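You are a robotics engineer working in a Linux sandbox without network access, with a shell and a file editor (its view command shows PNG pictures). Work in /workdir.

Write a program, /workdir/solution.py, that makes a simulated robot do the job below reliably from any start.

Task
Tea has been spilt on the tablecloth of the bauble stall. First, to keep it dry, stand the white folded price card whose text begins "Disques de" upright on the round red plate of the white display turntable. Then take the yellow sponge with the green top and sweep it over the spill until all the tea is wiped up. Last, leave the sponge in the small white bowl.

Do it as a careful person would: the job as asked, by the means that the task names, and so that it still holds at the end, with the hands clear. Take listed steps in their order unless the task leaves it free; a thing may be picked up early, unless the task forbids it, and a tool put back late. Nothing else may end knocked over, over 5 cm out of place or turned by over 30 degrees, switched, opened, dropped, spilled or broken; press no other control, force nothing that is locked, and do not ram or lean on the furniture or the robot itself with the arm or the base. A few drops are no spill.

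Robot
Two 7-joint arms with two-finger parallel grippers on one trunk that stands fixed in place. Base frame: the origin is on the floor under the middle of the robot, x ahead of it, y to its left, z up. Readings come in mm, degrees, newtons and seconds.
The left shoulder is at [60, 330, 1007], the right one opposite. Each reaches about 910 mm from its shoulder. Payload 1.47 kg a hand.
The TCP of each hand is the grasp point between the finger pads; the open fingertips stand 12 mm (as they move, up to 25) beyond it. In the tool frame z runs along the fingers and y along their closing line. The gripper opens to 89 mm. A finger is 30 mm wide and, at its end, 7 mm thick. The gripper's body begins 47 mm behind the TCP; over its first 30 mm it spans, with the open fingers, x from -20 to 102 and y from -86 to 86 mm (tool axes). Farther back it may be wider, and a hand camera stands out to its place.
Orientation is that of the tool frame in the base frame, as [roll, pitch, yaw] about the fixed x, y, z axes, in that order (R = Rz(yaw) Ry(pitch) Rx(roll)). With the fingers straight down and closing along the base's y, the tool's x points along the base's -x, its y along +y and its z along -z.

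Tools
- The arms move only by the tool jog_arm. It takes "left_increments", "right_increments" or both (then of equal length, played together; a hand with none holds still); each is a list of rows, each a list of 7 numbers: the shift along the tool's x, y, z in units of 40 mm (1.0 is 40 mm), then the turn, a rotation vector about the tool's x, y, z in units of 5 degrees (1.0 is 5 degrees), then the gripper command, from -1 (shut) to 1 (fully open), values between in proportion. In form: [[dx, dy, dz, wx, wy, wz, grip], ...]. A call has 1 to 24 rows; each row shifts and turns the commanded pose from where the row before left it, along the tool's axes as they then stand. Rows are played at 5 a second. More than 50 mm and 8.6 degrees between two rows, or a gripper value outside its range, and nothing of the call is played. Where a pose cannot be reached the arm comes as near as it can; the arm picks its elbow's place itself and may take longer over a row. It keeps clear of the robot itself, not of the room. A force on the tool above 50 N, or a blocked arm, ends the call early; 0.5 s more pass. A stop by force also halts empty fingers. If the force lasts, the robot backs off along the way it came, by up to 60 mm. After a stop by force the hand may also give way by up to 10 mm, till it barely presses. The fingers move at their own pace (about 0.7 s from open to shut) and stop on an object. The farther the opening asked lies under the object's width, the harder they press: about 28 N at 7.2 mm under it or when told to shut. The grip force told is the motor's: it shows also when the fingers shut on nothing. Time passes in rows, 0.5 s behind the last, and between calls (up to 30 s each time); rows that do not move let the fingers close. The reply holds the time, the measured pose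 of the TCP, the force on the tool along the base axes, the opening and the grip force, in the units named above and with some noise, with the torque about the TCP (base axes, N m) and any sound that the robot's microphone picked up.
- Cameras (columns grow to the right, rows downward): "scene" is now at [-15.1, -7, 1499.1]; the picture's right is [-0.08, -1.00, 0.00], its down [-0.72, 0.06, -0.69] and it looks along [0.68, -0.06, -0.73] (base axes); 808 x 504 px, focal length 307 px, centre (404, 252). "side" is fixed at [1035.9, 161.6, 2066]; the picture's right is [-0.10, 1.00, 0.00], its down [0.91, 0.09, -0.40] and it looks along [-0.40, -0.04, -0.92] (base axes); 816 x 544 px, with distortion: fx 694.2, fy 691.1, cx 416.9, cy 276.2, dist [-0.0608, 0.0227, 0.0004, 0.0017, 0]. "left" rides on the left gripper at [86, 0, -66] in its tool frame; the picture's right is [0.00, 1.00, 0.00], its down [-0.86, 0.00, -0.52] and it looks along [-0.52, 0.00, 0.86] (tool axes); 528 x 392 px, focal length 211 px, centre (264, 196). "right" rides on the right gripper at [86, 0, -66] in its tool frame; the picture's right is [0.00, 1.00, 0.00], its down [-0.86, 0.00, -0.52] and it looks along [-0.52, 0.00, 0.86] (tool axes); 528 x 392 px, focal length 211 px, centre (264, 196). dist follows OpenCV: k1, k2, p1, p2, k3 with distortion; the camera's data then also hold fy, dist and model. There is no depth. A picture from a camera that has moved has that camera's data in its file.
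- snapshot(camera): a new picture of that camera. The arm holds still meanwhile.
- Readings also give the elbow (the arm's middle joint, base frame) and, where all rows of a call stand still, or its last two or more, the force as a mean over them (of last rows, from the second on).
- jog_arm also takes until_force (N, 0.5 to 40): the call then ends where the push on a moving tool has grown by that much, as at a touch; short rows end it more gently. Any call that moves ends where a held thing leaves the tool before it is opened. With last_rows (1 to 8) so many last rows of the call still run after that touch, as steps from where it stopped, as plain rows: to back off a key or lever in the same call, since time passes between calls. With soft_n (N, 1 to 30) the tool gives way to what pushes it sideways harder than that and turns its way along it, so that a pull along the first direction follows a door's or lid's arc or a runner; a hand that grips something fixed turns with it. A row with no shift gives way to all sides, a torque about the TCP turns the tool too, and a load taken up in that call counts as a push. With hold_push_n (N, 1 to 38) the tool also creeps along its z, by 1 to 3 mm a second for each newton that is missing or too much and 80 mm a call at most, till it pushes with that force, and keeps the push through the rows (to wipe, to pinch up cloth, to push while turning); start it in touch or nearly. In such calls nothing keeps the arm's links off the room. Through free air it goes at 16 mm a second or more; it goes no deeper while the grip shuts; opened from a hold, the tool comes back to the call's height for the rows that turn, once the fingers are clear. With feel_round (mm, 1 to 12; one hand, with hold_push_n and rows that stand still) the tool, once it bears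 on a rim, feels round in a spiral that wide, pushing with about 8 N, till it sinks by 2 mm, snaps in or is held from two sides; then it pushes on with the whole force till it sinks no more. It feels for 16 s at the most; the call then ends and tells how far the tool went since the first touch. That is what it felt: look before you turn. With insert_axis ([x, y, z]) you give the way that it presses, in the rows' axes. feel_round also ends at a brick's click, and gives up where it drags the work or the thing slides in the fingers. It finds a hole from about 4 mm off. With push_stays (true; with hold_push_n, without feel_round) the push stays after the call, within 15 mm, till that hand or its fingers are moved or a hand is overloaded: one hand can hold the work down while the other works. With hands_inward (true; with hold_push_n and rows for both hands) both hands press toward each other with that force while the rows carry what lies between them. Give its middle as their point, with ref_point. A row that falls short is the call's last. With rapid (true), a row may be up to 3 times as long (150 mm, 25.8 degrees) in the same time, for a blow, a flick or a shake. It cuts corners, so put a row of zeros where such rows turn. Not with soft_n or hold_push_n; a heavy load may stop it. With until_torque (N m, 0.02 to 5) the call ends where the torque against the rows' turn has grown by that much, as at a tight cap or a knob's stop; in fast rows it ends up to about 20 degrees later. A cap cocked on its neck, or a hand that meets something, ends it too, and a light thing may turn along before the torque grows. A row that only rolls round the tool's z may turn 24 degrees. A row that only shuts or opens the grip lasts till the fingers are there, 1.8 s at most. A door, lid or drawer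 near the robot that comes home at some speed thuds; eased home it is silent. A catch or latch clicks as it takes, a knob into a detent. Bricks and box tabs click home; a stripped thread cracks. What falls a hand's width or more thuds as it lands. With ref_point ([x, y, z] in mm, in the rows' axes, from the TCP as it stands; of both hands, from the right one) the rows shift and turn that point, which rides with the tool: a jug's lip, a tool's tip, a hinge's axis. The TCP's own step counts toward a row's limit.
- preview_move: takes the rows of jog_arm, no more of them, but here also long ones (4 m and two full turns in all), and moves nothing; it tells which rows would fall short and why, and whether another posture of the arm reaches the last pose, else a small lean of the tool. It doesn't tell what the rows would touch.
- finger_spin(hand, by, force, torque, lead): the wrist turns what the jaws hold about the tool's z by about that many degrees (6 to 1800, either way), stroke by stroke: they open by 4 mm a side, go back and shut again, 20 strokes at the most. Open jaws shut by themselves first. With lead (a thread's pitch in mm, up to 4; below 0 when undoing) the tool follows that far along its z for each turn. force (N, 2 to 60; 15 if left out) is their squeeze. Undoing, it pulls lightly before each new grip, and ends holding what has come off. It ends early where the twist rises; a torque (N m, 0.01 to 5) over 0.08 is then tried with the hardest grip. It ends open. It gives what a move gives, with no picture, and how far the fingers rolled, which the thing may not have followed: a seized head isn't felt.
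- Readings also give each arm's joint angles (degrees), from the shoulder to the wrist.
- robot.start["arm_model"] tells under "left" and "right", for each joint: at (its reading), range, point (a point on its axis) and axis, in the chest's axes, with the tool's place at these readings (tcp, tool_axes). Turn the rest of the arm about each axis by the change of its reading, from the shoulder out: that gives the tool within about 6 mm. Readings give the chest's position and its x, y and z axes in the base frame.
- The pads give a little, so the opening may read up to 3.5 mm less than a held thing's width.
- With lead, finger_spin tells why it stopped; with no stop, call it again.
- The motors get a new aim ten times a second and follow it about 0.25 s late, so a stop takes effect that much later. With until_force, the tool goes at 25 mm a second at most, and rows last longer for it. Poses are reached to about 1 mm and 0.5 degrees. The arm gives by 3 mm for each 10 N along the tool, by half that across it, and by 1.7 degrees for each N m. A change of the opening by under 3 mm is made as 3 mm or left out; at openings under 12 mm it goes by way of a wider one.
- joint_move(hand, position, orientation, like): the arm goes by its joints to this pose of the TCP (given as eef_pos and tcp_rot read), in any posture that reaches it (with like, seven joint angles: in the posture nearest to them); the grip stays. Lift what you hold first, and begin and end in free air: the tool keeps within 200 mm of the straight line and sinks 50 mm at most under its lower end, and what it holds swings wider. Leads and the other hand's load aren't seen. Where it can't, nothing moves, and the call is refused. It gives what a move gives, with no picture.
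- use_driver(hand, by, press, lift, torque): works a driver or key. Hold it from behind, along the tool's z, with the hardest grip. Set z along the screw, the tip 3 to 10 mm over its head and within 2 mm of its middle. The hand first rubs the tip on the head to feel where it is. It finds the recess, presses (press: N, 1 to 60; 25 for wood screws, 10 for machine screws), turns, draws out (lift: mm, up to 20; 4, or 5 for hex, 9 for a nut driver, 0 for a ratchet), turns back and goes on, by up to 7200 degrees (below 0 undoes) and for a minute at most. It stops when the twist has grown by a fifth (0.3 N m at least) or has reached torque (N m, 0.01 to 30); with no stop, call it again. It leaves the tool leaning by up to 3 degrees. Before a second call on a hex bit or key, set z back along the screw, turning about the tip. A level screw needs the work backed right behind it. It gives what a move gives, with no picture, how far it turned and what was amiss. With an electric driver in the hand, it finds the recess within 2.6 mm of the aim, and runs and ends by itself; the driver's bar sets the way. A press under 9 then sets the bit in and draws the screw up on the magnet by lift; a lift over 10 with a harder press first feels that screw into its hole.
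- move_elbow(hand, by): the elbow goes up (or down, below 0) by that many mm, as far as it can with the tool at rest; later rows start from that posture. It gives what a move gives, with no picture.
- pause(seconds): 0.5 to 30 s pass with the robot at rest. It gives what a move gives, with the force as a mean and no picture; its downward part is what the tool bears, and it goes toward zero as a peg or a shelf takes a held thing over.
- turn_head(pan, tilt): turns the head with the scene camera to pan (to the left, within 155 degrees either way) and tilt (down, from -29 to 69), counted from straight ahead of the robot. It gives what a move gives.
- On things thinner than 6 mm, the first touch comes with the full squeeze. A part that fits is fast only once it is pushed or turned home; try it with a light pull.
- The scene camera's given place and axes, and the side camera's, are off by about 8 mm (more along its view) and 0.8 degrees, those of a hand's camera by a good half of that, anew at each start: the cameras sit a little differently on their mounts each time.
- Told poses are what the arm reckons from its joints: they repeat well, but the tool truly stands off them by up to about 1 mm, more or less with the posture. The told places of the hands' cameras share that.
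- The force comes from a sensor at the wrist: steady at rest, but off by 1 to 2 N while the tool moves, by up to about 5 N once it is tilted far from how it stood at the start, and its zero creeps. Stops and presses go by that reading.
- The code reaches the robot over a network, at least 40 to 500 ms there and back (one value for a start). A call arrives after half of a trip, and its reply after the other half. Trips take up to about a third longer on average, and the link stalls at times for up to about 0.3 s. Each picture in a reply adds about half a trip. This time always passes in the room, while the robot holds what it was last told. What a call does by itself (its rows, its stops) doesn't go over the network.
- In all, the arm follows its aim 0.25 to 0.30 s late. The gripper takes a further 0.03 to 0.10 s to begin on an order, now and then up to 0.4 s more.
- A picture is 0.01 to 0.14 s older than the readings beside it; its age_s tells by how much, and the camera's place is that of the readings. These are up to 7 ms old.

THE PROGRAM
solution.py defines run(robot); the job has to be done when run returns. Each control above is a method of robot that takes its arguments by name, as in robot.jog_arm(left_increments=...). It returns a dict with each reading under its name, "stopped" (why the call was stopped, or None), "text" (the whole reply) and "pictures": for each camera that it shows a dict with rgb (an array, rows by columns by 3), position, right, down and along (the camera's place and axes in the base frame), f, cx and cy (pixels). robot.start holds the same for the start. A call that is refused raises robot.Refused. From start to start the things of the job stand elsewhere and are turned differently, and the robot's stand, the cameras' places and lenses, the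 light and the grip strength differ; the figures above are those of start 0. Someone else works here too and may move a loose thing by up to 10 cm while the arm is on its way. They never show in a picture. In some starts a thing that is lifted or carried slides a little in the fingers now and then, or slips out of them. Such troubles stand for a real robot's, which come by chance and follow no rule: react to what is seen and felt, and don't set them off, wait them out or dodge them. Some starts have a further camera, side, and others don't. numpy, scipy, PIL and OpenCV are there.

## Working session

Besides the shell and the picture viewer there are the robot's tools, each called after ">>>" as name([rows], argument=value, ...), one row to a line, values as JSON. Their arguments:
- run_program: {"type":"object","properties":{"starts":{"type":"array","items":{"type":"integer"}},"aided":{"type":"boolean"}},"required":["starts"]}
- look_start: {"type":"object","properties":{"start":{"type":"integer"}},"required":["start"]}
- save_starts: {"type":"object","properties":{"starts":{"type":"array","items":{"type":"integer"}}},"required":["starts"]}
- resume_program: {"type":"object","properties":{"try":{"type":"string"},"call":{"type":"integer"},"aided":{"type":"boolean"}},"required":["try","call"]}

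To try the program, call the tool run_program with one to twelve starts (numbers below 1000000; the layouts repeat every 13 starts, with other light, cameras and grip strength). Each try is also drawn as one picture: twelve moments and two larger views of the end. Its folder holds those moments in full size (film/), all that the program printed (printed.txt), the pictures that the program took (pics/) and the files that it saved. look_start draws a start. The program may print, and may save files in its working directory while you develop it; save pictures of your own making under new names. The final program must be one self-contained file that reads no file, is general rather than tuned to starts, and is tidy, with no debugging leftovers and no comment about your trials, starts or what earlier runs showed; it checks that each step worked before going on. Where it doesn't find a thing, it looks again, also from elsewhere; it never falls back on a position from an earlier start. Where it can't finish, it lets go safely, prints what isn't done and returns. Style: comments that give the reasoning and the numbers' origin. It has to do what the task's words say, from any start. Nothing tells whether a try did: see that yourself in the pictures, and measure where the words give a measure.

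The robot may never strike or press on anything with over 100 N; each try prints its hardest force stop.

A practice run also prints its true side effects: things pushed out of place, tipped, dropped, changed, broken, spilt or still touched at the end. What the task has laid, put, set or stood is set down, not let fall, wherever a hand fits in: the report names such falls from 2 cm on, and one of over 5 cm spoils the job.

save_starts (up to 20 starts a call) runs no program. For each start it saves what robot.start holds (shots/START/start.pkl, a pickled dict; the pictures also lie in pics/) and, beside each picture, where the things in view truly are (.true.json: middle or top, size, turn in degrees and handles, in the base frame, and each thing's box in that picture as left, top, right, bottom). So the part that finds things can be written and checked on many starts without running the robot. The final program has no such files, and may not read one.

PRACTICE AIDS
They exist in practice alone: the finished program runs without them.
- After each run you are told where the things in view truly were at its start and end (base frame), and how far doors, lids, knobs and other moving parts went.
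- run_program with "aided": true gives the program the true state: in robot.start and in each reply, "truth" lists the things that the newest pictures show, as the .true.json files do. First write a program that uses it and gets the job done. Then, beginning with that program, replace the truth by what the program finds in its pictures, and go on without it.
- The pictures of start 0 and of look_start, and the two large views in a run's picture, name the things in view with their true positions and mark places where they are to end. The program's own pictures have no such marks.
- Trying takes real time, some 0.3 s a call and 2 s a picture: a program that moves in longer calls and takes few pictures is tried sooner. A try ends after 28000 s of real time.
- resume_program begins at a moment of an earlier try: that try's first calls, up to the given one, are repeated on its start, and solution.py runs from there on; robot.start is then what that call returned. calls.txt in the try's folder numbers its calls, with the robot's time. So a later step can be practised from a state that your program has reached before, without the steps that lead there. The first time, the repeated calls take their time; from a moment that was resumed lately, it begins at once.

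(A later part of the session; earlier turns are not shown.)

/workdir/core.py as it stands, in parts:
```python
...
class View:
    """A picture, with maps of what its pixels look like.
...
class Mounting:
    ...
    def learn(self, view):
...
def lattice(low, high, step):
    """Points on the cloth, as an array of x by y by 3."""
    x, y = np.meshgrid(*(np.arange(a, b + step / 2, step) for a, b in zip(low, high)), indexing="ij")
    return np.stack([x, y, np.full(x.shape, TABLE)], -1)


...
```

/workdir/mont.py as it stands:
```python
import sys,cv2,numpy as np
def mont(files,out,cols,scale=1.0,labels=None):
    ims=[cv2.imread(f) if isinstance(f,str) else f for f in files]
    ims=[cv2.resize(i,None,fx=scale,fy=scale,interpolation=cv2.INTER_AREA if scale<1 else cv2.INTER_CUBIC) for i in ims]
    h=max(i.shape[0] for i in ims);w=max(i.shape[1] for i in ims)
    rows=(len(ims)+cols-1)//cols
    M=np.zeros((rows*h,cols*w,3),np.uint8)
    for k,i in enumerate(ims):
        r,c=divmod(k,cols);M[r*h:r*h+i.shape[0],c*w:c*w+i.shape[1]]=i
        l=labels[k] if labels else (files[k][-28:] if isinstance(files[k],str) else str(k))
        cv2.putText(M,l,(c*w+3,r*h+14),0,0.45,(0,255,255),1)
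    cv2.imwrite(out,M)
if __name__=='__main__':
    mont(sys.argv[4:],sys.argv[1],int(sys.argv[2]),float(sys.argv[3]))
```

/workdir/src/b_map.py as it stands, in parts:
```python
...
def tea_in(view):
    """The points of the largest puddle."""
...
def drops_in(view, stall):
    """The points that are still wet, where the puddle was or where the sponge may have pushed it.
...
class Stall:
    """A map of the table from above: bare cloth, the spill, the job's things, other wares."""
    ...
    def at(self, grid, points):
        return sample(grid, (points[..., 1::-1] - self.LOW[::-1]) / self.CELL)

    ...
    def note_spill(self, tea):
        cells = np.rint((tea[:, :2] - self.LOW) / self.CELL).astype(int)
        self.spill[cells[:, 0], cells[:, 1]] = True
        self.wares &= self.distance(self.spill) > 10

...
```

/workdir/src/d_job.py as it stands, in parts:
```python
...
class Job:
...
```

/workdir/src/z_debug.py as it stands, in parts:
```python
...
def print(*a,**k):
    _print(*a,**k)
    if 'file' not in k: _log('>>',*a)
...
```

>>> run_program(starts=[200,201,202,203,204,205,206,207,208,209,210,211])

```text
start 200: the program ran to its end; ended at 316 s after 167 calls; force stops 0; side effects: none; picture: runs/043_start200/film.png
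truly, at the start (base frame, mm): christmas disc price card middle [617.0, -298.0, 787.0], turned -56.0 degrees; turntable top [561.0, 309.0, 796.0], turned 44.0 degrees; sponge middle [594.0, -43.0, 766.0]; weighing bowl middle [580.0, 106.0, 774.0], turned -8.0 degrees; bauble middle [741.0, -147.0, 814.0], turned -27.0 degrees; bauble cap middle [757.0, -115.0, 823.0], turned -27.0 degrees; turntable plate middle [561.0, 309.0, 792.0], turned to 0.0 degrees (shut 0.0, open 360.0); turntable switch middle [613.0, 245.0, 767.0], slid to 0.0 (shut 0.0, open 14.0); display turntable middle [561.0, 309.0, 768.0], turned 44.0 degrees; bauble middle [770.0, -253.0, 787.0], turned -32.0 degrees; acrylic disc middle [644.0, -387.0, 751.0], turned -52.0 degrees; bauble cap middle [773.0, -293.0, 797.0], turned -33.0 degrees; bauble cap middle [788.0, -223.0, 794.0], turned -32.0 degrees; bauble middle [753.0, -323.0, 790.0], turned -33.0 degrees; bauble middle [749.0, -30.0, 786.0], turned -25.0 degrees; acrylic disc middle [567.0, -453.0, 751.0], turned -60.0 degrees
truly, at the end (base frame, mm): christmas disc price card middle [564.0, 307.0, 833.0], turned -40.0 degrees; turntable top [561.0, 309.0, 796.0], turned 44.0 degrees; sponge middle [589.0, 114.0, 800.0]; weighing bowl middle [580.0, 106.0, 774.0], turned -8.0 degrees; wooden peg middle [463.0, -513.0, 746.0], turned -90.0 degrees; eighteen euro price card middle [535.0, -648.0, 753.0], turned -86.0 degrees; acrylic disc middle [567.0, -453.0, 751.0], turned -60.0 degrees; acrylic disc middle [600.0, -556.0, 751.0], turned -70.0 degrees; bauble middle [629.0, -672.0, 797.0], turned -56.0 degrees; turntable plate middle [561.0, 309.0, 792.0], turned to -0.1 degrees (shut 0.0, open 360.0); display turntable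 middle [561.0, 309.0, 768.0], turned 44.0 degrees; speckled card stand middle [639.0, -660.0, 761.0], turned -89.0 degrees; acrylic disc middle [669.0, -491.0, 751.0], turned -62.0 degrees; acrylic disc middle [644.0, -387.0, 751.0], turned -52.0 degrees; bauble cap middle [642.0, -795.0, 831.0], turned -64.0 degrees; bauble middle [630.0, -789.0, 797.0], turned -64.0 degrees
truly, parts that move: turntable plate turns from 0 (shut) to 360 (open) degrees: 0 at the start, -0.1 to 0 on the way, -0.1 at the end; turntable switch slides from 0 (shut) to 14 (open) mm: 0 at the start, 0 to 0 on the way, 0 at the end
Looking again: stopped in row 23 (left hand): the held thing left the tool
Done.

start 201: the program ran to its end; ended at 816 s after 301 calls; force stops 0; side effects: none; picture: runs/043_start201/film.png
truly, at the start (base frame, mm): christmas disc price card middle [464.0, -216.0, 787.0], turned 70.0 degrees; turntable top [567.0, 522.0, 796.0], turned -43.0 degrees; sponge middle [506.0, 37.0, 766.0]; weighing bowl middle [516.0, 170.0, 774.0], turned -91.0 degrees; bauble middle [691.0, -47.0, 814.0], turned -27.0 degrees; bauble cap middle [707.0, -15.0, 823.0], turned -27.0 degrees; acrylic disc middle [594.0, -287.0, 751.0], turned -52.0 degrees; bauble middle [720.0, -153.0, 787.0], turned -32.0 degrees; bauble middle [703.0, -223.0, 790.0], turned -33.0 degrees; bauble cap middle [723.0, -193.0, 797.0], turned -33.0 degrees; bauble cap middle [738.0, -123.0, 794.0], turned -32.0 degrees; acrylic disc middle [517.0, -353.0, 751.0], turned -60.0 degrees; bauble middle [699.0, 70.0, 786.0], turned -25.0 degrees; bauble cap middle [726.0, -273.0, 795.0], turned -36.0 degrees; turntable switch middle [506.0, 467.0, 767.0], slid to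 0.0 (shut 0.0, open 14.0); bauble middle [704.0, -303.0, 789.0], turned -36.0 degrees
truly, at the end (base frame, mm): christmas disc price card middle [568.0, 523.0, 833.0], turned -110.0 degrees; turntable top [567.0, 522.0, 796.0], turned -39.0 degrees; sponge middle [523.0, 180.0, 799.0]; weighing bowl middle [515.0, 170.0, 774.0], turned -90.0 degrees; bauble cap middle [593.0, -580.0, 830.0], turned -56.0 degrees; turntable plate middle [567.0, 522.0, 792.0], turned to 4.5 degrees (shut 0.0, open 360.0); turntable switch middle [506.0, 467.0, 767.0], slid to 0.0 (shut 0.0, open 14.0); eighteen euro price card middle [485.0, -548.0, 753.0], turned -86.0 degrees; bauble middle [579.0, -572.0, 797.0], turned -56.0 degrees; display turntable middle [567.0, 522.0, 768.0], turned -43.0 degrees; wooden peg middle [413.0, -413.0, 746.0], turned -90.0 degrees; bauble cap middle [592.0, -695.0, 831.0], turned -64.0 degrees; acrylic disc middle [550.0, -456.0, 751.0], turned -70.0 degrees; speckled card stand middle [589.0, -560.0, 761.0], turned -89.0 degrees; bauble middle [580.0, -689.0, 797.0], turned -64.0 degrees; acrylic disc middle [517.0, -353.0, 751.0], turned -60.0 degrees
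truly, parts that move: turntable switch slides from 0 (shut) to 14 (open) mm: 0 at the start, 0 to 0 on the way, 0 at the end; turntable plate turns from 0 (shut) to 360 (open) degrees: 0 at the start, 0 to 4.9 on the way, 4.5 at the end; cash box key turns from 0 (shut) to 90 (open) degrees: 0 at the start, 0 to 0 on the way, 0 at the end
Looking again: stopped in row 14 (left hand): the held thing left the tool
The card has come to stand in the tea, so its foot is wet.
Looking again: stopped in row 24 (left hand): the held thing left the tool
Looking again: the card had tumbled
Looking again: the card had tumbled
Looking again: the card had tumbled
Looking again: the card had tumbled
Looking again: stopped in row 6 (left hand): the held thing left the tool
Done.

start 202: the program ran to its end; ended at 465 s after 231 calls; force stops 0; side effects: none; picture: runs/043_start202/film.png
truly, at the start (base frame, mm): christmas disc price card middle [554.0, -313.0, 787.0], turned 74.0 degrees; turntable top [632.0, 407.0, 796.0], turned -145.0 degrees; sponge middle [621.0, -41.0, 766.0]; weighing bowl middle [555.0, 166.0, 774.0], turned -93.0 degrees; turntable plate middle [632.0, 407.0, 792.0], turned to 0.0 degrees (shut 0.0, open 360.0); display turntable middle [632.0, 407.0, 768.0], turned -145.0 degrees; turntable switch middle [591.0, 478.0, 767.0], slid to 0.0 (shut 0.0, open 14.0); acrylic disc middle [567.0, -453.0, 751.0], turned -60.0 degrees; bauble middle [741.0, -147.0, 814.0], turned -27.0 degrees; acrylic disc middle [644.0, -387.0, 751.0], turned -52.0 degrees; bauble cap middle [757.0, -115.0, 823.0], turned -27.0 degrees; wooden peg middle [463.0, -513.0, 746.0], turned -90.0 degrees; bauble middle [753.0, -323.0, 790.0],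 turned -33.0 degrees; bauble middle [770.0, -253.0, 787.0], turned -32.0 degrees; bauble cap middle [773.0, -293.0, 797.0], turned -33.0 degrees; bauble cap middle [764.0, 1.0, 795.0], turned -25.0 degrees
truly, at the end (base frame, mm): christmas disc price card middle [633.0, 405.0, 833.0], turned -80.0 degrees; turntable top [632.0, 407.0, 796.0], turned -145.0 degrees; sponge middle [562.0, 175.0, 799.0]; weighing bowl middle [554.0, 166.0, 774.0], turned -93.0 degrees; wooden peg middle [463.0, -513.0, 746.0], turned -90.0 degrees; turntable switch middle [591.0, 478.0, 767.0], slid to 0.0 (shut 0.0, open 14.0); eighteen euro price card middle [535.0, -648.0, 753.0], turned -86.0 degrees; acrylic disc middle [567.0, -453.0, 751.0], turned -60.0 degrees; acrylic disc middle [600.0, -556.0, 751.0], turned -70.0 degrees; turntable plate middle [632.0, 407.0, 792.0], turned to -0.4 degrees (shut 0.0, open 360.0); bauble middle [629.0, -672.0, 797.0], turned -56.0 degrees; display turntable middle [632.0, 407.0, 768.0], turned -145.0 degrees; speckled card stand middle [639.0, -660.0, 761.0], turned -89.0 degrees; acrylic disc middle [669.0, -491.0, 751.0], turned -62.0 degrees; acrylic disc middle [644.0, -387.0, 751.0], turned -52.0 degrees; bauble cap middle [642.0, -795.0, 831.0], turned -64.0 degrees
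truly, parts that move: turntable plate turns from 0 (shut) to 360 (open) degrees: 0 at the start, -0.5 to 0 on the way, -0.4 at the end; turntable switch slides from 0 (shut) to 14 (open) mm: 0 at the start, 0 to 0 on the way, 0 at the end; cash box key turns from 0 (shut) to 90 (open) degrees: 0 at the start, 0 to 0 on the way, 0 at the end; cash box lid turns from 0 (shut) to 105 (open) degrees: -0 at the start, -0 to -0 on the way, -0 at the end
Looking again: stopped in row 22 (left hand): the held thing left the tool
Looking again: stopped in row 4 (left hand): the held thing left the tool
Looking again: stopped in row 5 (left hand): the held thing left the tool
Looking again: stopped in row 10 (left hand): the held thing left the tool
Looking again: stopped in row 11 (left hand): the held thing left the tool
Done.

start 203: the program ran to its end; ended at 360 s after 176 calls; force stops 0; side effects: none; picture: runs/043_start203/film.png
truly, at the start (base frame, mm): christmas disc price card middle [558.0, -283.0, 787.0], turned 97.0 degrees; turntable top [633.0, 445.0, 796.0], turned -21.0 degrees; sponge middle [704.0, 25.0, 766.0]; weighing bowl middle [610.0, 150.0, 774.0], turned -90.0 degrees; turntable switch middle [598.0, 371.0, 767.0], slid to 0.0 (shut 0.0, open 14.0); acrylic disc middle [617.0, -403.0, 751.0], turned -60.0 degrees; wooden peg middle [513.0, -463.0, 746.0], turned -90.0 degrees; acrylic disc middle [694.0, -337.0, 751.0], turned -52.0 degrees; turntable plate middle [633.0, 445.0, 792.0], turned to 0.0 degrees (shut 0.0, open 360.0); bauble middle [791.0, -97.0, 814.0], turned -27.0 degrees; display turntable middle [633.0, 445.0, 768.0], turned -21.0 degrees
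truly, at the end (base frame, mm): christmas disc price card middle [634.0, 445.0, 833.0], turned 119.0 degrees; turntable top [633.0, 445.0, 796.0], turned -20.0 degrees; sponge middle [620.0, 158.0, 800.0]; weighing bowl middle [610.0, 150.0, 774.0], turned -90.0 degrees; wooden peg middle [513.0, -463.0, 746.0], turned -90.0 degrees; eighteen euro price card middle [585.0, -598.0, 753.0], turned -86.0 degrees; turntable plate middle [633.0, 445.0, 792.0], turned to 1.0 degrees (shut 0.0, open 360.0); display turntable middle [633.0, 445.0, 768.0], turned -21.0 degrees; turntable switch middle [598.0, 371.0, 767.0], slid to 0.0 (shut 0.0, open 14.0); bauble cap middle [693.0, -630.0, 830.0], turned -56.0 degrees; bauble middle [679.0, -622.0, 797.0], turned -56.0 degrees; acrylic disc middle [650.0, -506.0, 751.0], turned -70.0 degrees; acrylic disc middle [617.0, -403.0, 751.0], turned -60.0 degrees; speckled card stand middle [689.0, -610.0, 761.0], turned -89.0 degrees; bauble cap middle [692.0, -745.0, 831.0], turned -64.0 degrees; bauble middle [680.0, -739.0, 797.0], turned -64.0 degrees
truly, parts that move: turntable switch slides from 0 (shut) to 14 (open) mm: 0 at the start, 0 to 0 on the way, 0 at the end; turntable plate turns from 0 (shut) to 360 (open) degrees: 0 at the start, 0 to 1 on the way, 1 at the end; cash box lid turns from 0 (shut) to 105 (open) degrees: -0 at the start, -0 to -0 on the way, -0 at the end; cash box key turns from 0 (shut) to 90 (open) degrees: 0 at the start, 0 to 0 on the way, 0 at the end
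Looking again: stopped in row 4 (left hand): the held thing left the tool
Looking again: stopped in row 10 (left hand): the held thing left the tool
Not done: some tea is left.  The rest is done.

start 204: the program ran to its end; ended at 299 s after 146 calls; force stops 0; side effects: none; picture: runs/043_start204/film.png
truly, at the start (base frame, mm): christmas disc price card middle [527.0, -251.0, 787.0], turned -81.0 degrees; turntable top [560.0, 397.0, 796.0], turned -85.0 degrees; sponge middle [618.0, -11.0, 766.0]; weighing bowl middle [720.0, 179.0, 774.0], turned -38.0 degrees; turntable switch middle [478.0, 397.0, 767.0], slid to 0.0 (shut 0.0, open 14.0); turntable plate middle [560.0, 397.0, 792.0], turned to 0.0 degrees (shut 0.0, open 360.0); display turntable middle [560.0, 397.0, 768.0], turned -85.0 degrees; acrylic disc middle [567.0, -403.0, 751.0], turned -60.0 degrees; acrylic disc middle [644.0, -337.0, 751.0], turned -52.0 degrees; bauble middle [741.0, -97.0, 814.0], turned -27.0 degrees; wooden peg middle [463.0, -463.0, 746.0], turned -90.0 degrees; bauble cap middle [757.0, -65.0, 823.0], turned -27.0 degrees; bauble middle [753.0, -273.0, 790.0], turned -33.0 degrees; bauble cap middle [773.0, -243.0, 797.0], turned -33.0 degrees; bauble middle [770.0, -203.0, 787.0], turned -32.0 degrees; bauble cap middle [788.0, -173.0, 794.0], turned -32.0 degrees
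truly, at the end (base frame, mm): christmas disc price card middle [560.0, 395.0, 833.0], turned -80.0 degrees; turntable top [560.0, 397.0, 796.0], turned -85.0 degrees; sponge middle [730.0, 188.0, 799.0]; weighing bowl middle [720.0, 179.0, 774.0], turned -38.0 degrees; wooden peg middle [463.0, -463.0, 746.0], turned -90.0 degrees; turntable switch middle [478.0, 397.0, 767.0], slid to 0.0 (shut 0.0, open 14.0); turntable plate middle [560.0, 397.0, 792.0], turned to -0.3 degrees (shut 0.0, open 360.0); eighteen euro price card middle [535.0, -598.0, 753.0], turned -86.0 degrees; bauble cap middle [643.0, -630.0, 830.0], turned -56.0 degrees; display turntable middle [560.0, 397.0, 768.0], turned -85.0 degrees; bauble middle [629.0, -622.0, 797.0], turned -56.0 degrees; acrylic disc middle [600.0, -506.0, 751.0], turned -70.0 degrees; acrylic disc middle [567.0, -403.0, 751.0], turned -60.0 degrees; speckled card stand middle [639.0, -610.0, 761.0], turned -89.0 degrees; acrylic disc middle [669.0, -441.0, 751.0], turned -62.0 degrees; bauble cap middle [749.0, -581.0, 831.0], turned -60.0 degrees
truly, parts that move: turntable switch slides from 0 (shut) to 14 (open) mm: 0 at the start, 0 to 0 on the way, 0 at the end; turntable plate turns from 0 (shut) to 360 (open) degrees: 0 at the start, -0.3 to 0 on the way, -0.3 at the end
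Done.

start 205: the program ran to its end; ended at 313 s after 149 calls; force stops 0; side effects: none; picture: runs/043_start205/film.png
truly, at the start (base frame, mm): christmas disc price card middle [565.0, -303.0, 787.0], turned -56.0 degrees; turntable top [576.0, 336.0, 796.0], turned -29.0 degrees; sponge middle [578.0, -7.0, 766.0]; weighing bowl middle [523.0, 154.0, 774.0], turned 77.0 degrees; turntable switch middle [531.0, 268.0, 767.0], slid to 0.0 (shut 0.0, open 14.0); turntable plate middle [576.0, 336.0, 792.0], turned to 0.0 degrees (shut 0.0, open 360.0); display turntable middle [576.0, 336.0, 768.0], turned -29.0 degrees; bauble middle [741.0, -97.0, 814.0], turned -27.0 degrees; acrylic disc middle [644.0, -337.0, 751.0], turned -52.0 degrees; acrylic disc middle [567.0, -403.0, 751.0], turned -60.0 degrees; bauble cap middle [757.0, -65.0, 823.0], turned -27.0 degrees; bauble middle [753.0, -273.0, 790.0], turned -33.0 degrees; bauble middle [770.0, -203.0, 787.0], turned -32.0 degrees; wooden peg middle [463.0, -463.0, 746.0], turned -90.0 degrees; bauble cap middle [773.0, -243.0, 797.0], turned -33.0 degrees; bauble cap middle [788.0, -173.0, 794.0], turned -32.0 degrees
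truly, at the end (base frame, mm): christmas disc price card middle [578.0, 332.0, 833.0], turned -59.0 degrees; turntable top [576.0, 336.0, 796.0], turned -29.0 degrees; sponge middle [532.0, 163.0, 800.0]; weighing bowl middle [523.0, 154.0, 774.0], turned 77.0 degrees; wooden peg middle [463.0, -463.0, 746.0], turned -90.0 degrees; eighteen euro price card middle [535.0, -598.0, 753.0], turned -86.0 degrees; bauble cap middle [643.0, -630.0, 830.0], turned -56.0 degrees; bauble middle [629.0, -622.0, 797.0], turned -56.0 degrees; acrylic disc middle [600.0, -506.0, 751.0], turned -70.0 degrees; acrylic disc middle [567.0, -403.0, 751.0], turned -60.0 degrees; turntable plate middle [576.0, 336.0, 792.0], turned to -0.1 degrees (shut 0.0, open 360.0); speckled card stand middle [639.0, -610.0, 761.0], turned -89.0 degrees; display turntable middle [576.0, 336.0, 768.0], turned -29.0 degrees; bauble middle [630.0, -739.0, 797.0], turned -64.0 degrees; turntable switch middle [531.0, 268.0, 767.0], slid to 0.0 (shut 0.0, open 14.0); acrylic disc middle [669.0, -441.0, 751.0], turned -62.0 degrees
truly, parts that move: turntable switch slides from 0 (shut) to 14 (open) mm: 0 at the start, 0 to 0 on the way, 0 at the end; turntable plate turns from 0 (shut) to 360 (open) degrees: 0 at the start, -0.1 to 0 on the way, -0.1 at the end
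Done.

start 206: the program ran to its end; ended at 317 s after 167 calls; force stops 0; side effects: none; picture: runs/043_start206/film.png
truly, at the start (base frame, mm): christmas disc price card middle [558.0, -246.0, 787.0], turned 161.0 degrees; turntable top [619.0, 379.0, 796.0], turned 158.0 degrees; sponge middle [531.0, -2.0, 766.0]; weighing bowl middle [640.0, 167.0, 774.0], turned 57.0 degrees; turntable plate middle [619.0, 379.0, 792.0], turned to 0.0 degrees (shut 0.0, open 360.0); display turntable middle [619.0, 379.0, 768.0], turned 158.0 degrees; bauble middle [741.0, -97.0, 814.0], turned -27.0 degrees; turntable switch middle [657.0, 452.0, 767.0], slid to 0.0 (shut 0.0, open 14.0); bauble cap middle [757.0, -65.0, 823.0], turned -27.0 degrees; acrylic disc middle [644.0, -337.0, 751.0], turned -52.0 degrees; acrylic disc middle [567.0, -403.0, 751.0], turned -60.0 degrees; bauble middle [770.0, -203.0, 787.0], turned -32.0 degrees; bauble middle [753.0, -273.0, 790.0], turned -33.0 degrees; bauble cap middle [773.0, -243.0, 797.0], turned -33.0 degrees; bauble cap middle [788.0, -173.0, 794.0], turned -32.0 degrees; wooden peg middle [463.0, -463.0, 746.0], turned -90.0 degrees
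truly, at the end (base frame, mm): christmas disc price card middle [620.0, 380.0, 833.0], turned 139.0 degrees; turntable top [619.0, 379.0, 796.0], turned 157.0 degrees; sponge middle [650.0, 176.0, 799.0]; weighing bowl middle [640.0, 167.0, 774.0], turned 57.0 degrees; wooden peg middle [463.0, -463.0, 746.0], turned -90.0 degrees; eighteen euro price card middle [535.0, -598.0, 753.0], turned -86.0 degrees; bauble cap middle [643.0, -630.0, 830.0], turned -56.0 degrees; bauble middle [629.0, -622.0, 797.0], turned -56.0 degrees; acrylic disc middle [600.0, -506.0, 751.0], turned -70.0 degrees; acrylic disc middle [567.0, -403.0, 751.0], turned -60.0 degrees; turntable plate middle [619.0, 379.0, 792.0], turned to -0.3 degrees (shut 0.0, open 360.0); speckled card stand middle [639.0, -610.0, 761.0], turned -89.0 degrees; display turntable middle [619.0, 379.0, 768.0], turned 158.0 degrees; turntable switch middle [657.0, 452.0, 767.0], slid to 0.0 (shut 0.0, open 14.0); bauble cap middle [642.0, -745.0, 831.0], turned -64.0 degrees; bauble middle [630.0, -739.0, 797.0], turned -64.0 degrees
truly, parts that move: turntable plate turns from 0 (shut) to 360 (open) degrees: 0 at the start, -0.3 to 0 on the way, -0.3 at the end; turntable switch slides from 0 (shut) to 14 (open) mm: 0 at the start, 0 to 0 on the way, 0 at the end; cash box key turns from 0 (shut) to 90 (open) degrees: 0 at the start, 0 to 0 on the way, 0 at the end
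Looking again: stopped in row 13 (left hand): the held thing left the tool
The card has come to stand in the tea, so its foot is wet.
Done.

start 207: the program ran to its end; ended at 36 s after 21 calls; force stops 0; side effects: sponge was laid on the spill, not wiped over it; picture: runs/043_start207/film.png
truly, at the start (base frame, mm): christmas disc price card middle [511.0, -295.0, 787.0], turned 92.0 degrees; turntable top [565.0, 547.0, 796.0], turned -152.0 degrees; sponge middle [500.0, 33.0, 766.0]; weighing bowl middle [485.0, 305.0, 774.0], turned 176.0 degrees; bauble middle [691.0, -96.0, 814.0], turned -27.0 degrees; bauble cap middle [707.0, -65.0, 823.0], turned -27.0 degrees; bauble middle [720.0, -203.0, 787.0], turned -32.0 degrees; acrylic disc middle [594.0, -337.0, 751.0], turned -52.0 degrees; bauble cap middle [738.0, -173.0, 794.0], turned -32.0 degrees; bauble middle [699.0, 20.0, 786.0], turned -25.0 degrees; bauble cap middle [723.0, -243.0, 797.0], turned -33.0 degrees; bauble middle [703.0, -273.0, 790.0], turned -33.0 degrees; acrylic disc middle [517.0, -403.0, 751.0], turned -60.0 degrees; bauble cap middle [714.0, 51.0, 795.0], turned -25.0 degrees; bauble cap middle [726.0, -323.0, 795.0], turned -36.0 degrees; bauble middle [792.0, -95.0, 801.0], turned -32.0 degrees
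truly, at the end (base frame, mm): christmas disc price card middle [511.0, -295.0, 787.0], turned 92.0 degrees; turntable top [565.0, 547.0, 796.0], turned -152.0 degrees; sponge middle [500.0, 33.0, 766.0]; weighing bowl middle [485.0, 305.0, 774.0], turned 176.0 degrees; turntable plate middle [565.0, 547.0, 792.0], turned to 0.0 degrees (shut 0.0, open 360.0); bauble cap middle [593.0, -629.0, 830.0], turned -56.0 degrees; wooden peg middle [413.0, -463.0, 746.0], turned -90.0 degrees; eighteen euro price card middle [485.0, -598.0, 753.0], turned -86.0 degrees; bauble middle [579.0, -622.0, 797.0], turned -56.0 degrees; display turntable middle [565.0, 547.0, 768.0], turned -152.0 degrees; turntable switch middle [533.0, 622.0, 767.0], slid to 0.0 (shut 0.0, open 14.0); acrylic disc middle [550.0, -506.0, 751.0], turned -70.0 degrees; acrylic disc middle [517.0, -403.0, 751.0], turned -60.0 degrees; speckled card stand middle [589.0, -610.0, 761.0], turned -89.0 degrees; bauble cap middle [592.0, -745.0, 831.0], turned -64.0 degrees; bauble cap middle [699.0, -581.0, 831.0], turned -60.0 degrees
truly, parts that move: turntable plate turns from 0 (shut) to 360 (open) degrees: 0 at the start, 0 to 0 on the way, 0 at the end; turntable switch slides from 0 (shut) to 14 (open) mm: 0 at the start, 0 to 0 on the way, 0 at the end
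Stopped: it found no way there; nothing moved.  Not done: stand the card on the turntable; wipe up the tea; leave the sponge in the bowl; see that the card still stands.

start 208: the program ran to its end; ended at 373 s after 165 calls; force stops 1, the hardest at 50 N; side effects: none; picture: runs/043_start208/film.png
truly, at the start (base frame, mm): christmas disc price card middle [600.0, -243.0, 787.0], turned -159.0 degrees; turntable top [621.0, 458.0, 796.0], turned -103.0 degrees; sponge middle [730.0, 152.0, 766.0]; weighing bowl middle [565.0, 11.0, 774.0], turned -149.0 degrees; bauble middle [741.0, -97.0, 814.0], turned -27.0 degrees; bauble cap middle [757.0, -65.0, 823.0], turned -27.0 degrees; acrylic disc middle [644.0, -337.0, 751.0], turned -52.0 degrees; acrylic disc middle [567.0, -403.0, 751.0], turned -60.0 degrees; bauble middle [770.0, -203.0, 787.0], turned -32.0 degrees; bauble middle [749.0, 20.0, 786.0], turned -25.0 degrees; bauble middle [753.0, -273.0, 790.0], turned -33.0 degrees; bauble cap middle [788.0, -173.0, 794.0], turned -32.0 degrees; bauble cap middle [773.0, -243.0, 797.0], turned -33.0 degrees; turntable plate middle [621.0, 458.0, 792.0], turned to 0.0 degrees (shut 0.0, open 360.0); turntable switch middle [543.0, 483.0, 767.0], slid to 0.0 (shut 0.0, open 14.0); bauble cap middle [764.0, 51.0, 795.0], turned -25.0 degrees
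truly, at the end (base frame, mm): christmas disc price card middle [622.0, 459.0, 833.0], turned 100.0 degrees; turntable top [621.0, 458.0, 796.0], turned -103.0 degrees; sponge middle [576.0, 4.0, 799.0]; weighing bowl middle [565.0, 11.0, 774.0], turned -149.0 degrees; wooden peg middle [463.0, -463.0, 746.0], turned -90.0 degrees; turntable switch middle [543.0, 483.0, 767.0], slid to 0.0 (shut 0.0, open 14.0); eighteen euro price card middle [535.0, -598.0, 753.0], turned -86.0 degrees; bauble cap middle [643.0, -630.0, 830.0], turned -56.0 degrees; turntable plate middle [621.0, 458.0, 792.0], turned to 0.0 degrees (shut 0.0, open 360.0); bauble middle [629.0, -622.0, 797.0], turned -56.0 degrees; acrylic disc middle [600.0, -506.0, 751.0], turned -70.0 degrees; display turntable middle [621.0, 458.0, 768.0], turned -103.0 degrees; acrylic disc middle [567.0, -403.0, 751.0], turned -60.0 degrees; speckled card stand middle [639.0, -610.0, 761.0], turned -89.0 degrees; bauble middle [630.0, -739.0, 797.0], turned -64.0 degrees; acrylic disc middle [669.0, -441.0, 751.0], turned -62.0 degrees
truly, parts that move: turntable plate turns from 0 (shut) to 360 (open) degrees: 0 at the start, 0 to 0.1 on the way, 0 at the end; turntable switch slides from 0 (shut) to 14 (open) mm: 0 at the start, 0 to 0 on the way, 0 at the end; cash box lid turns from 0 (shut) to 105 (open) degrees: -0 at the start, -0 to -0 on the way, -0 at the end; cash box key turns from 0 (shut) to 90 (open) degrees: 0 at the start, 0 to 0 on the way, 0 at the end
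Done.

start 209: the program ran to its end; ended at 275 s after 155 calls; force stops 0; side effects: none; picture: runs/043_start209/film.png
truly, at the start (base frame, mm): christmas disc price card middle [516.0, -231.0, 787.0], turned -59.0 degrees; turntable top [638.0, 385.0, 796.0], turned 72.0 degrees; sponge middle [710.0, 200.0, 766.0]; weighing bowl middle [560.0, 200.0, 774.0], turned -90.0 degrees; bauble middle [741.0, -47.0, 814.0], turned -27.0 degrees; bauble cap middle [757.0, -15.0, 823.0], turned -27.0 degrees; bauble middle [770.0, -153.0, 787.0], turned -32.0 degrees; acrylic disc middle [644.0, -287.0, 751.0], turned -52.0 degrees; bauble cap middle [788.0, -123.0, 794.0], turned -32.0 degrees; bauble middle [749.0, 70.0, 786.0], turned -25.0 degrees; bauble cap middle [773.0, -193.0, 797.0], turned -33.0 degrees; bauble middle [753.0, -223.0, 790.0], turned -33.0 degrees; acrylic disc middle [567.0, -353.0, 751.0], turned -60.0 degrees; bauble cap middle [764.0, 101.0, 795.0], turned -25.0 degrees; turntable plate middle [638.0, 385.0, 792.0], turned to 0.0 degrees (shut 0.0, open 360.0); bauble cap middle [776.0, -273.0, 795.0], turned -36.0 degrees
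truly, at the end (base frame, mm): christmas disc price card middle [633.0, 383.0, 833.0], turned -81.0 degrees; turntable top [638.0, 385.0, 796.0], turned 72.0 degrees; sponge middle [573.0, 198.0, 800.0]; weighing bowl middle [560.0, 200.0, 774.0], turned -90.0 degrees; eighteen euro price card middle [535.0, -548.0, 753.0], turned -86.0 degrees; wooden peg middle [463.0, -413.0, 746.0], turned -90.0 degrees; bauble middle [629.0, -572.0, 797.0], turned -56.0 degrees; acrylic disc middle [600.0, -456.0, 751.0], turned -70.0 degrees; speckled card stand middle [639.0, -560.0, 761.0], turned -89.0 degrees; bauble middle [630.0, -689.0, 797.0], turned -64.0 degrees; turntable plate middle [638.0, 385.0, 792.0], turned to 0.1 degrees (shut 0.0, open 360.0); acrylic disc middle [567.0, -353.0, 751.0], turned -60.0 degrees; display turntable middle [638.0, 385.0, 768.0], turned 72.0 degrees; dotted card stand middle [636.0, -682.0, 761.0], turned -95.0 degrees; wooden peg middle [470.0, -817.0, 769.0], turned -90.0 degrees; acrylic disc middle [669.0, -391.0, 751.0], turned -62.0 degrees
truly, parts that move: turntable plate turns from 0 (shut) to 360 (open) degrees: 0 at the start, 0 to 0.1 on the way, 0.1 at the end; turntable switch slides from 0 (shut) to 14 (open) mm: 0 at the start, 0 to 0 on the way, 0 at the end
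Done.

start 210: the program ran to its end; ended at 306 s after 159 calls; force stops 0; side effects: none; picture: runs/043_start210/film.png
truly, at the start (base frame, mm): christmas disc price card middle [461.0, -222.0, 787.0], turned -93.0 degrees; turntable top [514.0, 434.0, 796.0], turned -45.0 degrees; sponge middle [468.0, 103.0, 766.0]; weighing bowl middle [608.0, 152.0, 774.0], turned -112.0 degrees; turntable switch middle [452.0, 381.0, 767.0], slid to 0.0 (shut 0.0, open 14.0); turntable plate middle [514.0, 434.0, 792.0], turned to 0.0 degrees (shut 0.0, open 360.0); display turntable middle [514.0, 434.0, 768.0], turned -45.0 degrees; bauble middle [691.0, -97.0, 814.0], turned -27.0 degrees; bauble cap middle [707.0, -65.0, 823.0], turned -27.0 degrees; bauble middle [699.0, 20.0, 786.0], turned -25.0 degrees; acrylic disc middle [594.0, -337.0, 751.0], turned -52.0 degrees
truly, at the end (base frame, mm): christmas disc price card middle [515.0, 435.0, 833.0], turned -70.0 degrees; turntable top [514.0, 434.0, 796.0], turned -45.0 degrees; sponge middle [618.0, 160.0, 800.0]; weighing bowl middle [608.0, 152.0, 774.0], turned -112.0 degrees; turntable plate middle [514.0, 434.0, 792.0], turned to 0.2 degrees (shut 0.0, open 360.0); bauble cap middle [593.0, -630.0, 830.0], turned -56.0 degrees; wooden peg middle [413.0, -463.0, 746.0], turned -90.0 degrees; eighteen euro price card middle [485.0, -598.0, 753.0], turned -86.0 degrees; display turntable middle [514.0, 434.0, 768.0], turned -45.0 degrees; bauble middle [579.0, -622.0, 797.0], turned -56.0 degrees; turntable switch middle [452.0, 381.0, 767.0], slid to 0.0 (shut 0.0, open 14.0); acrylic disc middle [550.0, -506.0, 751.0], turned -70.0 degrees; acrylic disc middle [517.0, -403.0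, 751.0], turned -60.0 degrees; speckled card stand middle [589.0, -610.0, 761.0], turned -89.0 degrees; bauble cap middle [699.0, -581.0, 831.0], turned -60.0 degrees; bauble middle [580.0, -739.0, 797.0], turned -64.0 degrees
truly, parts that move: turntable switch slides from 0 (shut) to 14 (open) mm: 0 at the start, 0 to 0 on the way, 0 at the end; turntable plate turns from 0 (shut) to 360 (open) degrees: 0 at the start, 0 to 0.2 on the way, 0.2 at the end; cash box key turns from 0 (shut) to 90 (open) degrees: 0 at the start, 0 to 0 on the way, 0 at the end
Done.

start 211: the program ran to its end; ended at 285 s after 149 calls; force stops 0; side effects: none; picture: runs/043_start211/film.png
truly, at the start (base frame, mm): christmas disc price card middle [524.0, -343.0, 787.0], turned -47.0 degrees; turntable top [588.0, 273.0, 796.0], turned 117.0 degrees; sponge middle [615.0, -33.0, 766.0]; weighing bowl middle [655.0, 100.0, 774.0], turned -96.0 degrees; turntable plate middle [588.0, 273.0, 792.0], turned to 0.0 degrees (shut 0.0, open 360.0); acrylic disc middle [644.0, -387.0, 751.0], turned -52.0 degrees; acrylic disc middle [567.0, -453.0, 751.0], turned -60.0 degrees; display turntable middle [588.0, 273.0, 768.0], turned 117.0 degrees; bauble middle [741.0, -147.0, 814.0], turned -27.0 degrees; bauble middle [753.0, -323.0, 790.0], turned -33.0 degrees; bauble cap middle [773.0, -293.0, 797.0], turned -33.0 degrees; bauble middle [770.0, -253.0, 787.0], turned -32.0 degrees; bauble cap middle [757.0, -115.0, 823.0], turned -27.0 degrees; wooden peg middle [463.0, -513.0, 746.0], turned -90.0 degrees; bauble cap middle [788.0, -223.0, 794.0], turned -32.0 degrees; bauble middle [754.0, -403.0, 789.0], turned -36.0 degrees
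truly, at the end (base frame, mm): christmas disc price card middle [586.0, 270.0, 833.0], turned -82.0 degrees; turntable top [588.0, 273.0, 796.0], turned 118.0 degrees; sponge middle [666.0, 109.0, 799.0]; weighing bowl middle [656.0, 101.0, 774.0], turned -94.0 degrees; wooden peg middle [463.0, -513.0, 746.0], turned -90.0 degrees; eighteen euro price card middle [535.0, -648.0, 753.0], turned -86.0 degrees; acrylic disc middle [567.0, -453.0, 751.0], turned -60.0 degrees; acrylic disc middle [600.0, -556.0, 751.0], turned -70.0 degrees; bauble middle [629.0, -672.0, 797.0], turned -56.0 degrees; speckled card stand middle [639.0, -660.0, 761.0], turned -89.0 degrees; acrylic disc middle [669.0, -491.0, 751.0], turned -62.0 degrees; acrylic disc middle [644.0, -387.0, 751.0], turned -52.0 degrees; turntable plate middle [588.0, 273.0, 792.0], turned to 0.8 degrees (shut 0.0, open 360.0); display turntable middle [588.0, 273.0, 768.0], turned 117.0 degrees; bauble middle [630.0, -789.0, 797.0], turned -64.0 degrees; bauble middle [741.0, -616.0, 797.0], turned -60.0 degrees
truly, parts that move: turntable plate turns from 0 (shut) to 360 (open) degrees: 0 at the start, 0 to 0.8 on the way, 0.8 at the end; turntable switch slides from 0 (shut) to 14 (open) mm: 0 at the start, 0 to 0 on the way, 0 at the end
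Done.
```

```bash
cd /workdir; export OMP_NUM_THREADS=1; cat runs/043_start207/calls.txt | tr '\n' ';'; echo; for s in 203; do ls runs/043_start$s/pics | grep png | tr '\n' ' '; echo; cut -d' ' -f1,4 runs/043_start$s/calls.txt | sed 's/jog_arm/j/' | tail -90 | tr '\n' ';'; done; python3 - <<'E'
import glob,cv2
from mont import mont
ps=[p for p in sorted(glob.glob('runs/043_start203/pics/*.png'))]
sel=[ps[16]]+ps[-9:-4]
mont([cv2.imread(p) for p in sel],'view/m1.png',3,0.95,[p[-13:] for p in sel])
E
```

```text
1 0.9 s jog_arm;2 6.3 s jog_arm;3 8.0 s jog_arm;4 9.4 s joint_move;5 14.9 s jog_arm;6 17.4 s jog_arm;7 17.5 s snapshot;8 19.6 s jog_arm;9 19.7 s snapshot;10 22.2 s jog_arm;11 22.3 s snapshot;12 25.4 s jog_arm;13 25.5 s snapshot;14 27.6 s jog_arm;15 27.7 s snapshot;16 29.4 s jog_arm;17 32.5 s jog_arm;18 33.6 s pause;19 35.3 s jog_arm;20 36.2 s jog_arm;
000_left.png 000_right.png 000_scene.png 000_side.png 012_right.png 015_right.png 017_right.png 020_right.png 022_right.png 029_left.png 031_left.png 034_left.png 036_left.png 039_left.png 041_left.png 044_left.png 050_right.png 052_right.png 055_right.png 058_right.png 066_left.png 081_left.png 083_left.png 086_left.png 099_left.png 101_left.png 104_left.png 111_left.png 117_left.png 119_left.png 125_right.png 153_right.png 185_right.png 189_right.png 203_left.png 205_left.png 207_left.png 209_left.png 
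87 snapshot;88 j;89 j;90 j;91 j;92 snapshot;93 j;94 snapshot;95 j;96 j;97 joint_move;98 j;99 snapshot;100 j;101 j;102 j;103 j;104 j;105 j;106 j;107 j;108 j;109 j;110 j;111 j;112 j;113 j;114 j;115 j;116 j;117 j;118 j;119 j;120 j;121 j;122 j;123 snapshot;124 j;125 j;126 j;127 j;128 j;129 j;130 j;131 j;132 j;133 j;134 j;135 j;136 j;137 j;138 j;139 j;140 j;141 j;142 j;143 j;144 j;145 j;146 j;147 j;148 j;149 j;150 j;151 j;152 snapshot;153 j;154 j;155 snapshot;156 j;157 j;158 j;159 j;160 j;161 j;162 j;163 j;164 j;165 joint_move;166 j;167 snapshot;168 j;169 snapshot;170 j;171 snapshot;172 j;173 snapshot;174 j;175 j;176 joint_move;
```

View /workdir/view/m1.png

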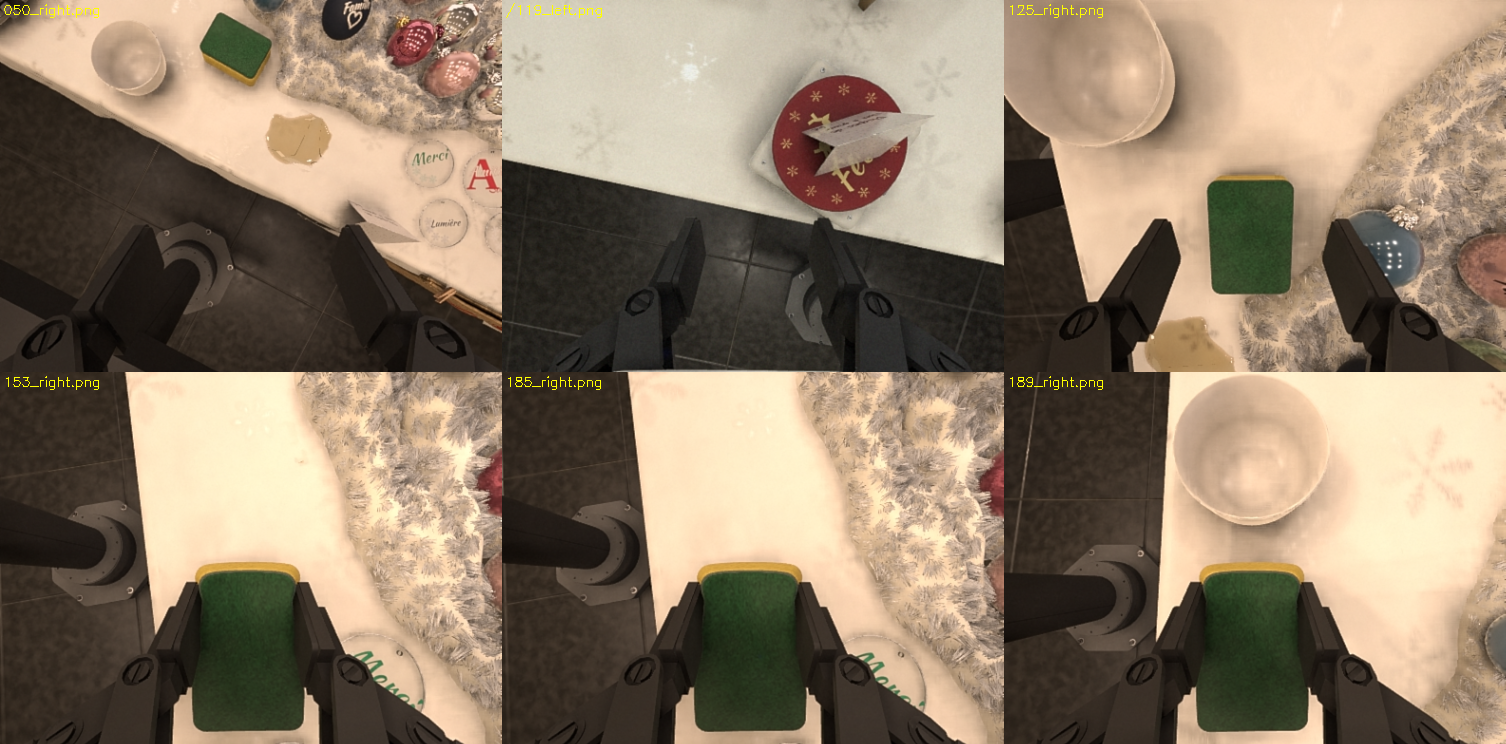

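```bash
cd /workdir && export OMP_NUM_THREADS=1 OPENBLAS_NUM_THREADS=1; cat t27.py | head -40; cat > t33.py <<'E'
import sys,glob,json,cv2,numpy as np,core as S
from mont import mont
def load(p):
    j=json.load(open(p[:-4]+'.json')); j['rgb']=cv2.imread(p)[...,::-1].copy(); return j
d='runs/043_start203'
ps=[p for p in sorted(glob.glob(d+'/pics/*.png'))][4:]
class R: start={}
job=S.Job(R); V=[]
for p in ps[:14]:
    h=job.hands['left' if 'left' in p else 'right']; v=S.View(load(p),h.mounting.error,89,False); h.mounting.learn(v); V.append(v)
V=V[10:]; st=job.stall=S.Stall(V); tea=max((S.tea_in(v) for v in V),key=len); st.note_spill(tea); c=tea.mean(0)
ims=[]
for n in ('153','185'):
    j=load(f'{d}/pics/{n}_right.png'); v=S.View(j,job.hands['right'].mounting.error,47,True)
    dr=S.drops_in(v,st); print(n,len(dr),dr[:,:2].mean(0),dr[:,:2].min(0),dr[:,:2].max(0),'spill',c,'cloth rgb',v.at(j['rgb'].astype(np.float32),tea).mean(0))
    P=S.lattice(c[:2]-110,c[:2]+110,0.5)[::-1,::-1]
    im=np.uint8(v.at(j['rgb'].astype(np.float32),P))[...,::-1].copy()
    y=v.at(v.yellow,P); ims.append(im.copy())
    for q in dr: cv2.circle(im,(int((c[1]+110-q[1])*2),int((c[0]+110-q[0])*2)),1,(255,0,0),-1)
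    ims+=[im,cv2.applyColorMap(np.uint8(np.clip(y*500+60,0,255)),cv2.COLORMAP_JET)]
mont(ims,'view/m1.png',3,1.0,['']*6)
E
python3 t33.py
```

```text
"""collect post-wipe pictures with the survey views"""
import sys,re,glob,pickle,cv2,numpy as np,core as S
out=[]
for d in sorted(glob.glob('runs/*')):
    try: L=pickle.load(open(d+'/log.pkl','rb')); T=open(d+'/moves.txt').read()
    except Exception: continue
    ms=list(re.finditer(r'pic (\d+) .*\n.*\n>> tea left (\d+)',T))
    if not ms or len(L)<15 or 'mount' not in L[10]: continue
    print(d,[m[2] for m in ms],end='; ')
    out.append((d,[(e['pic'],e['mount']) for e in L[10:14]],[(L[int(m[1])]['pic'],L[int(m[1])]['mount']) for m in ms],L[13]['truth']))
pickle.dump(out,open('peeks.pkl','wb')); print(len(out))
153 10 [692.2 -78.8] [ 688. -108.] [698. -58.] spill [ 633.56184211 -129.46447368  750.        ] cloth rgb [254.67671 243.55588 205.3123 ]
185 4 [689. -61.] [688. -62.] [690. -60.] spill [ 633.56184211 -129.46447368  750.        ] cloth rgb [254.68875 238.12718 200.873  ]
```

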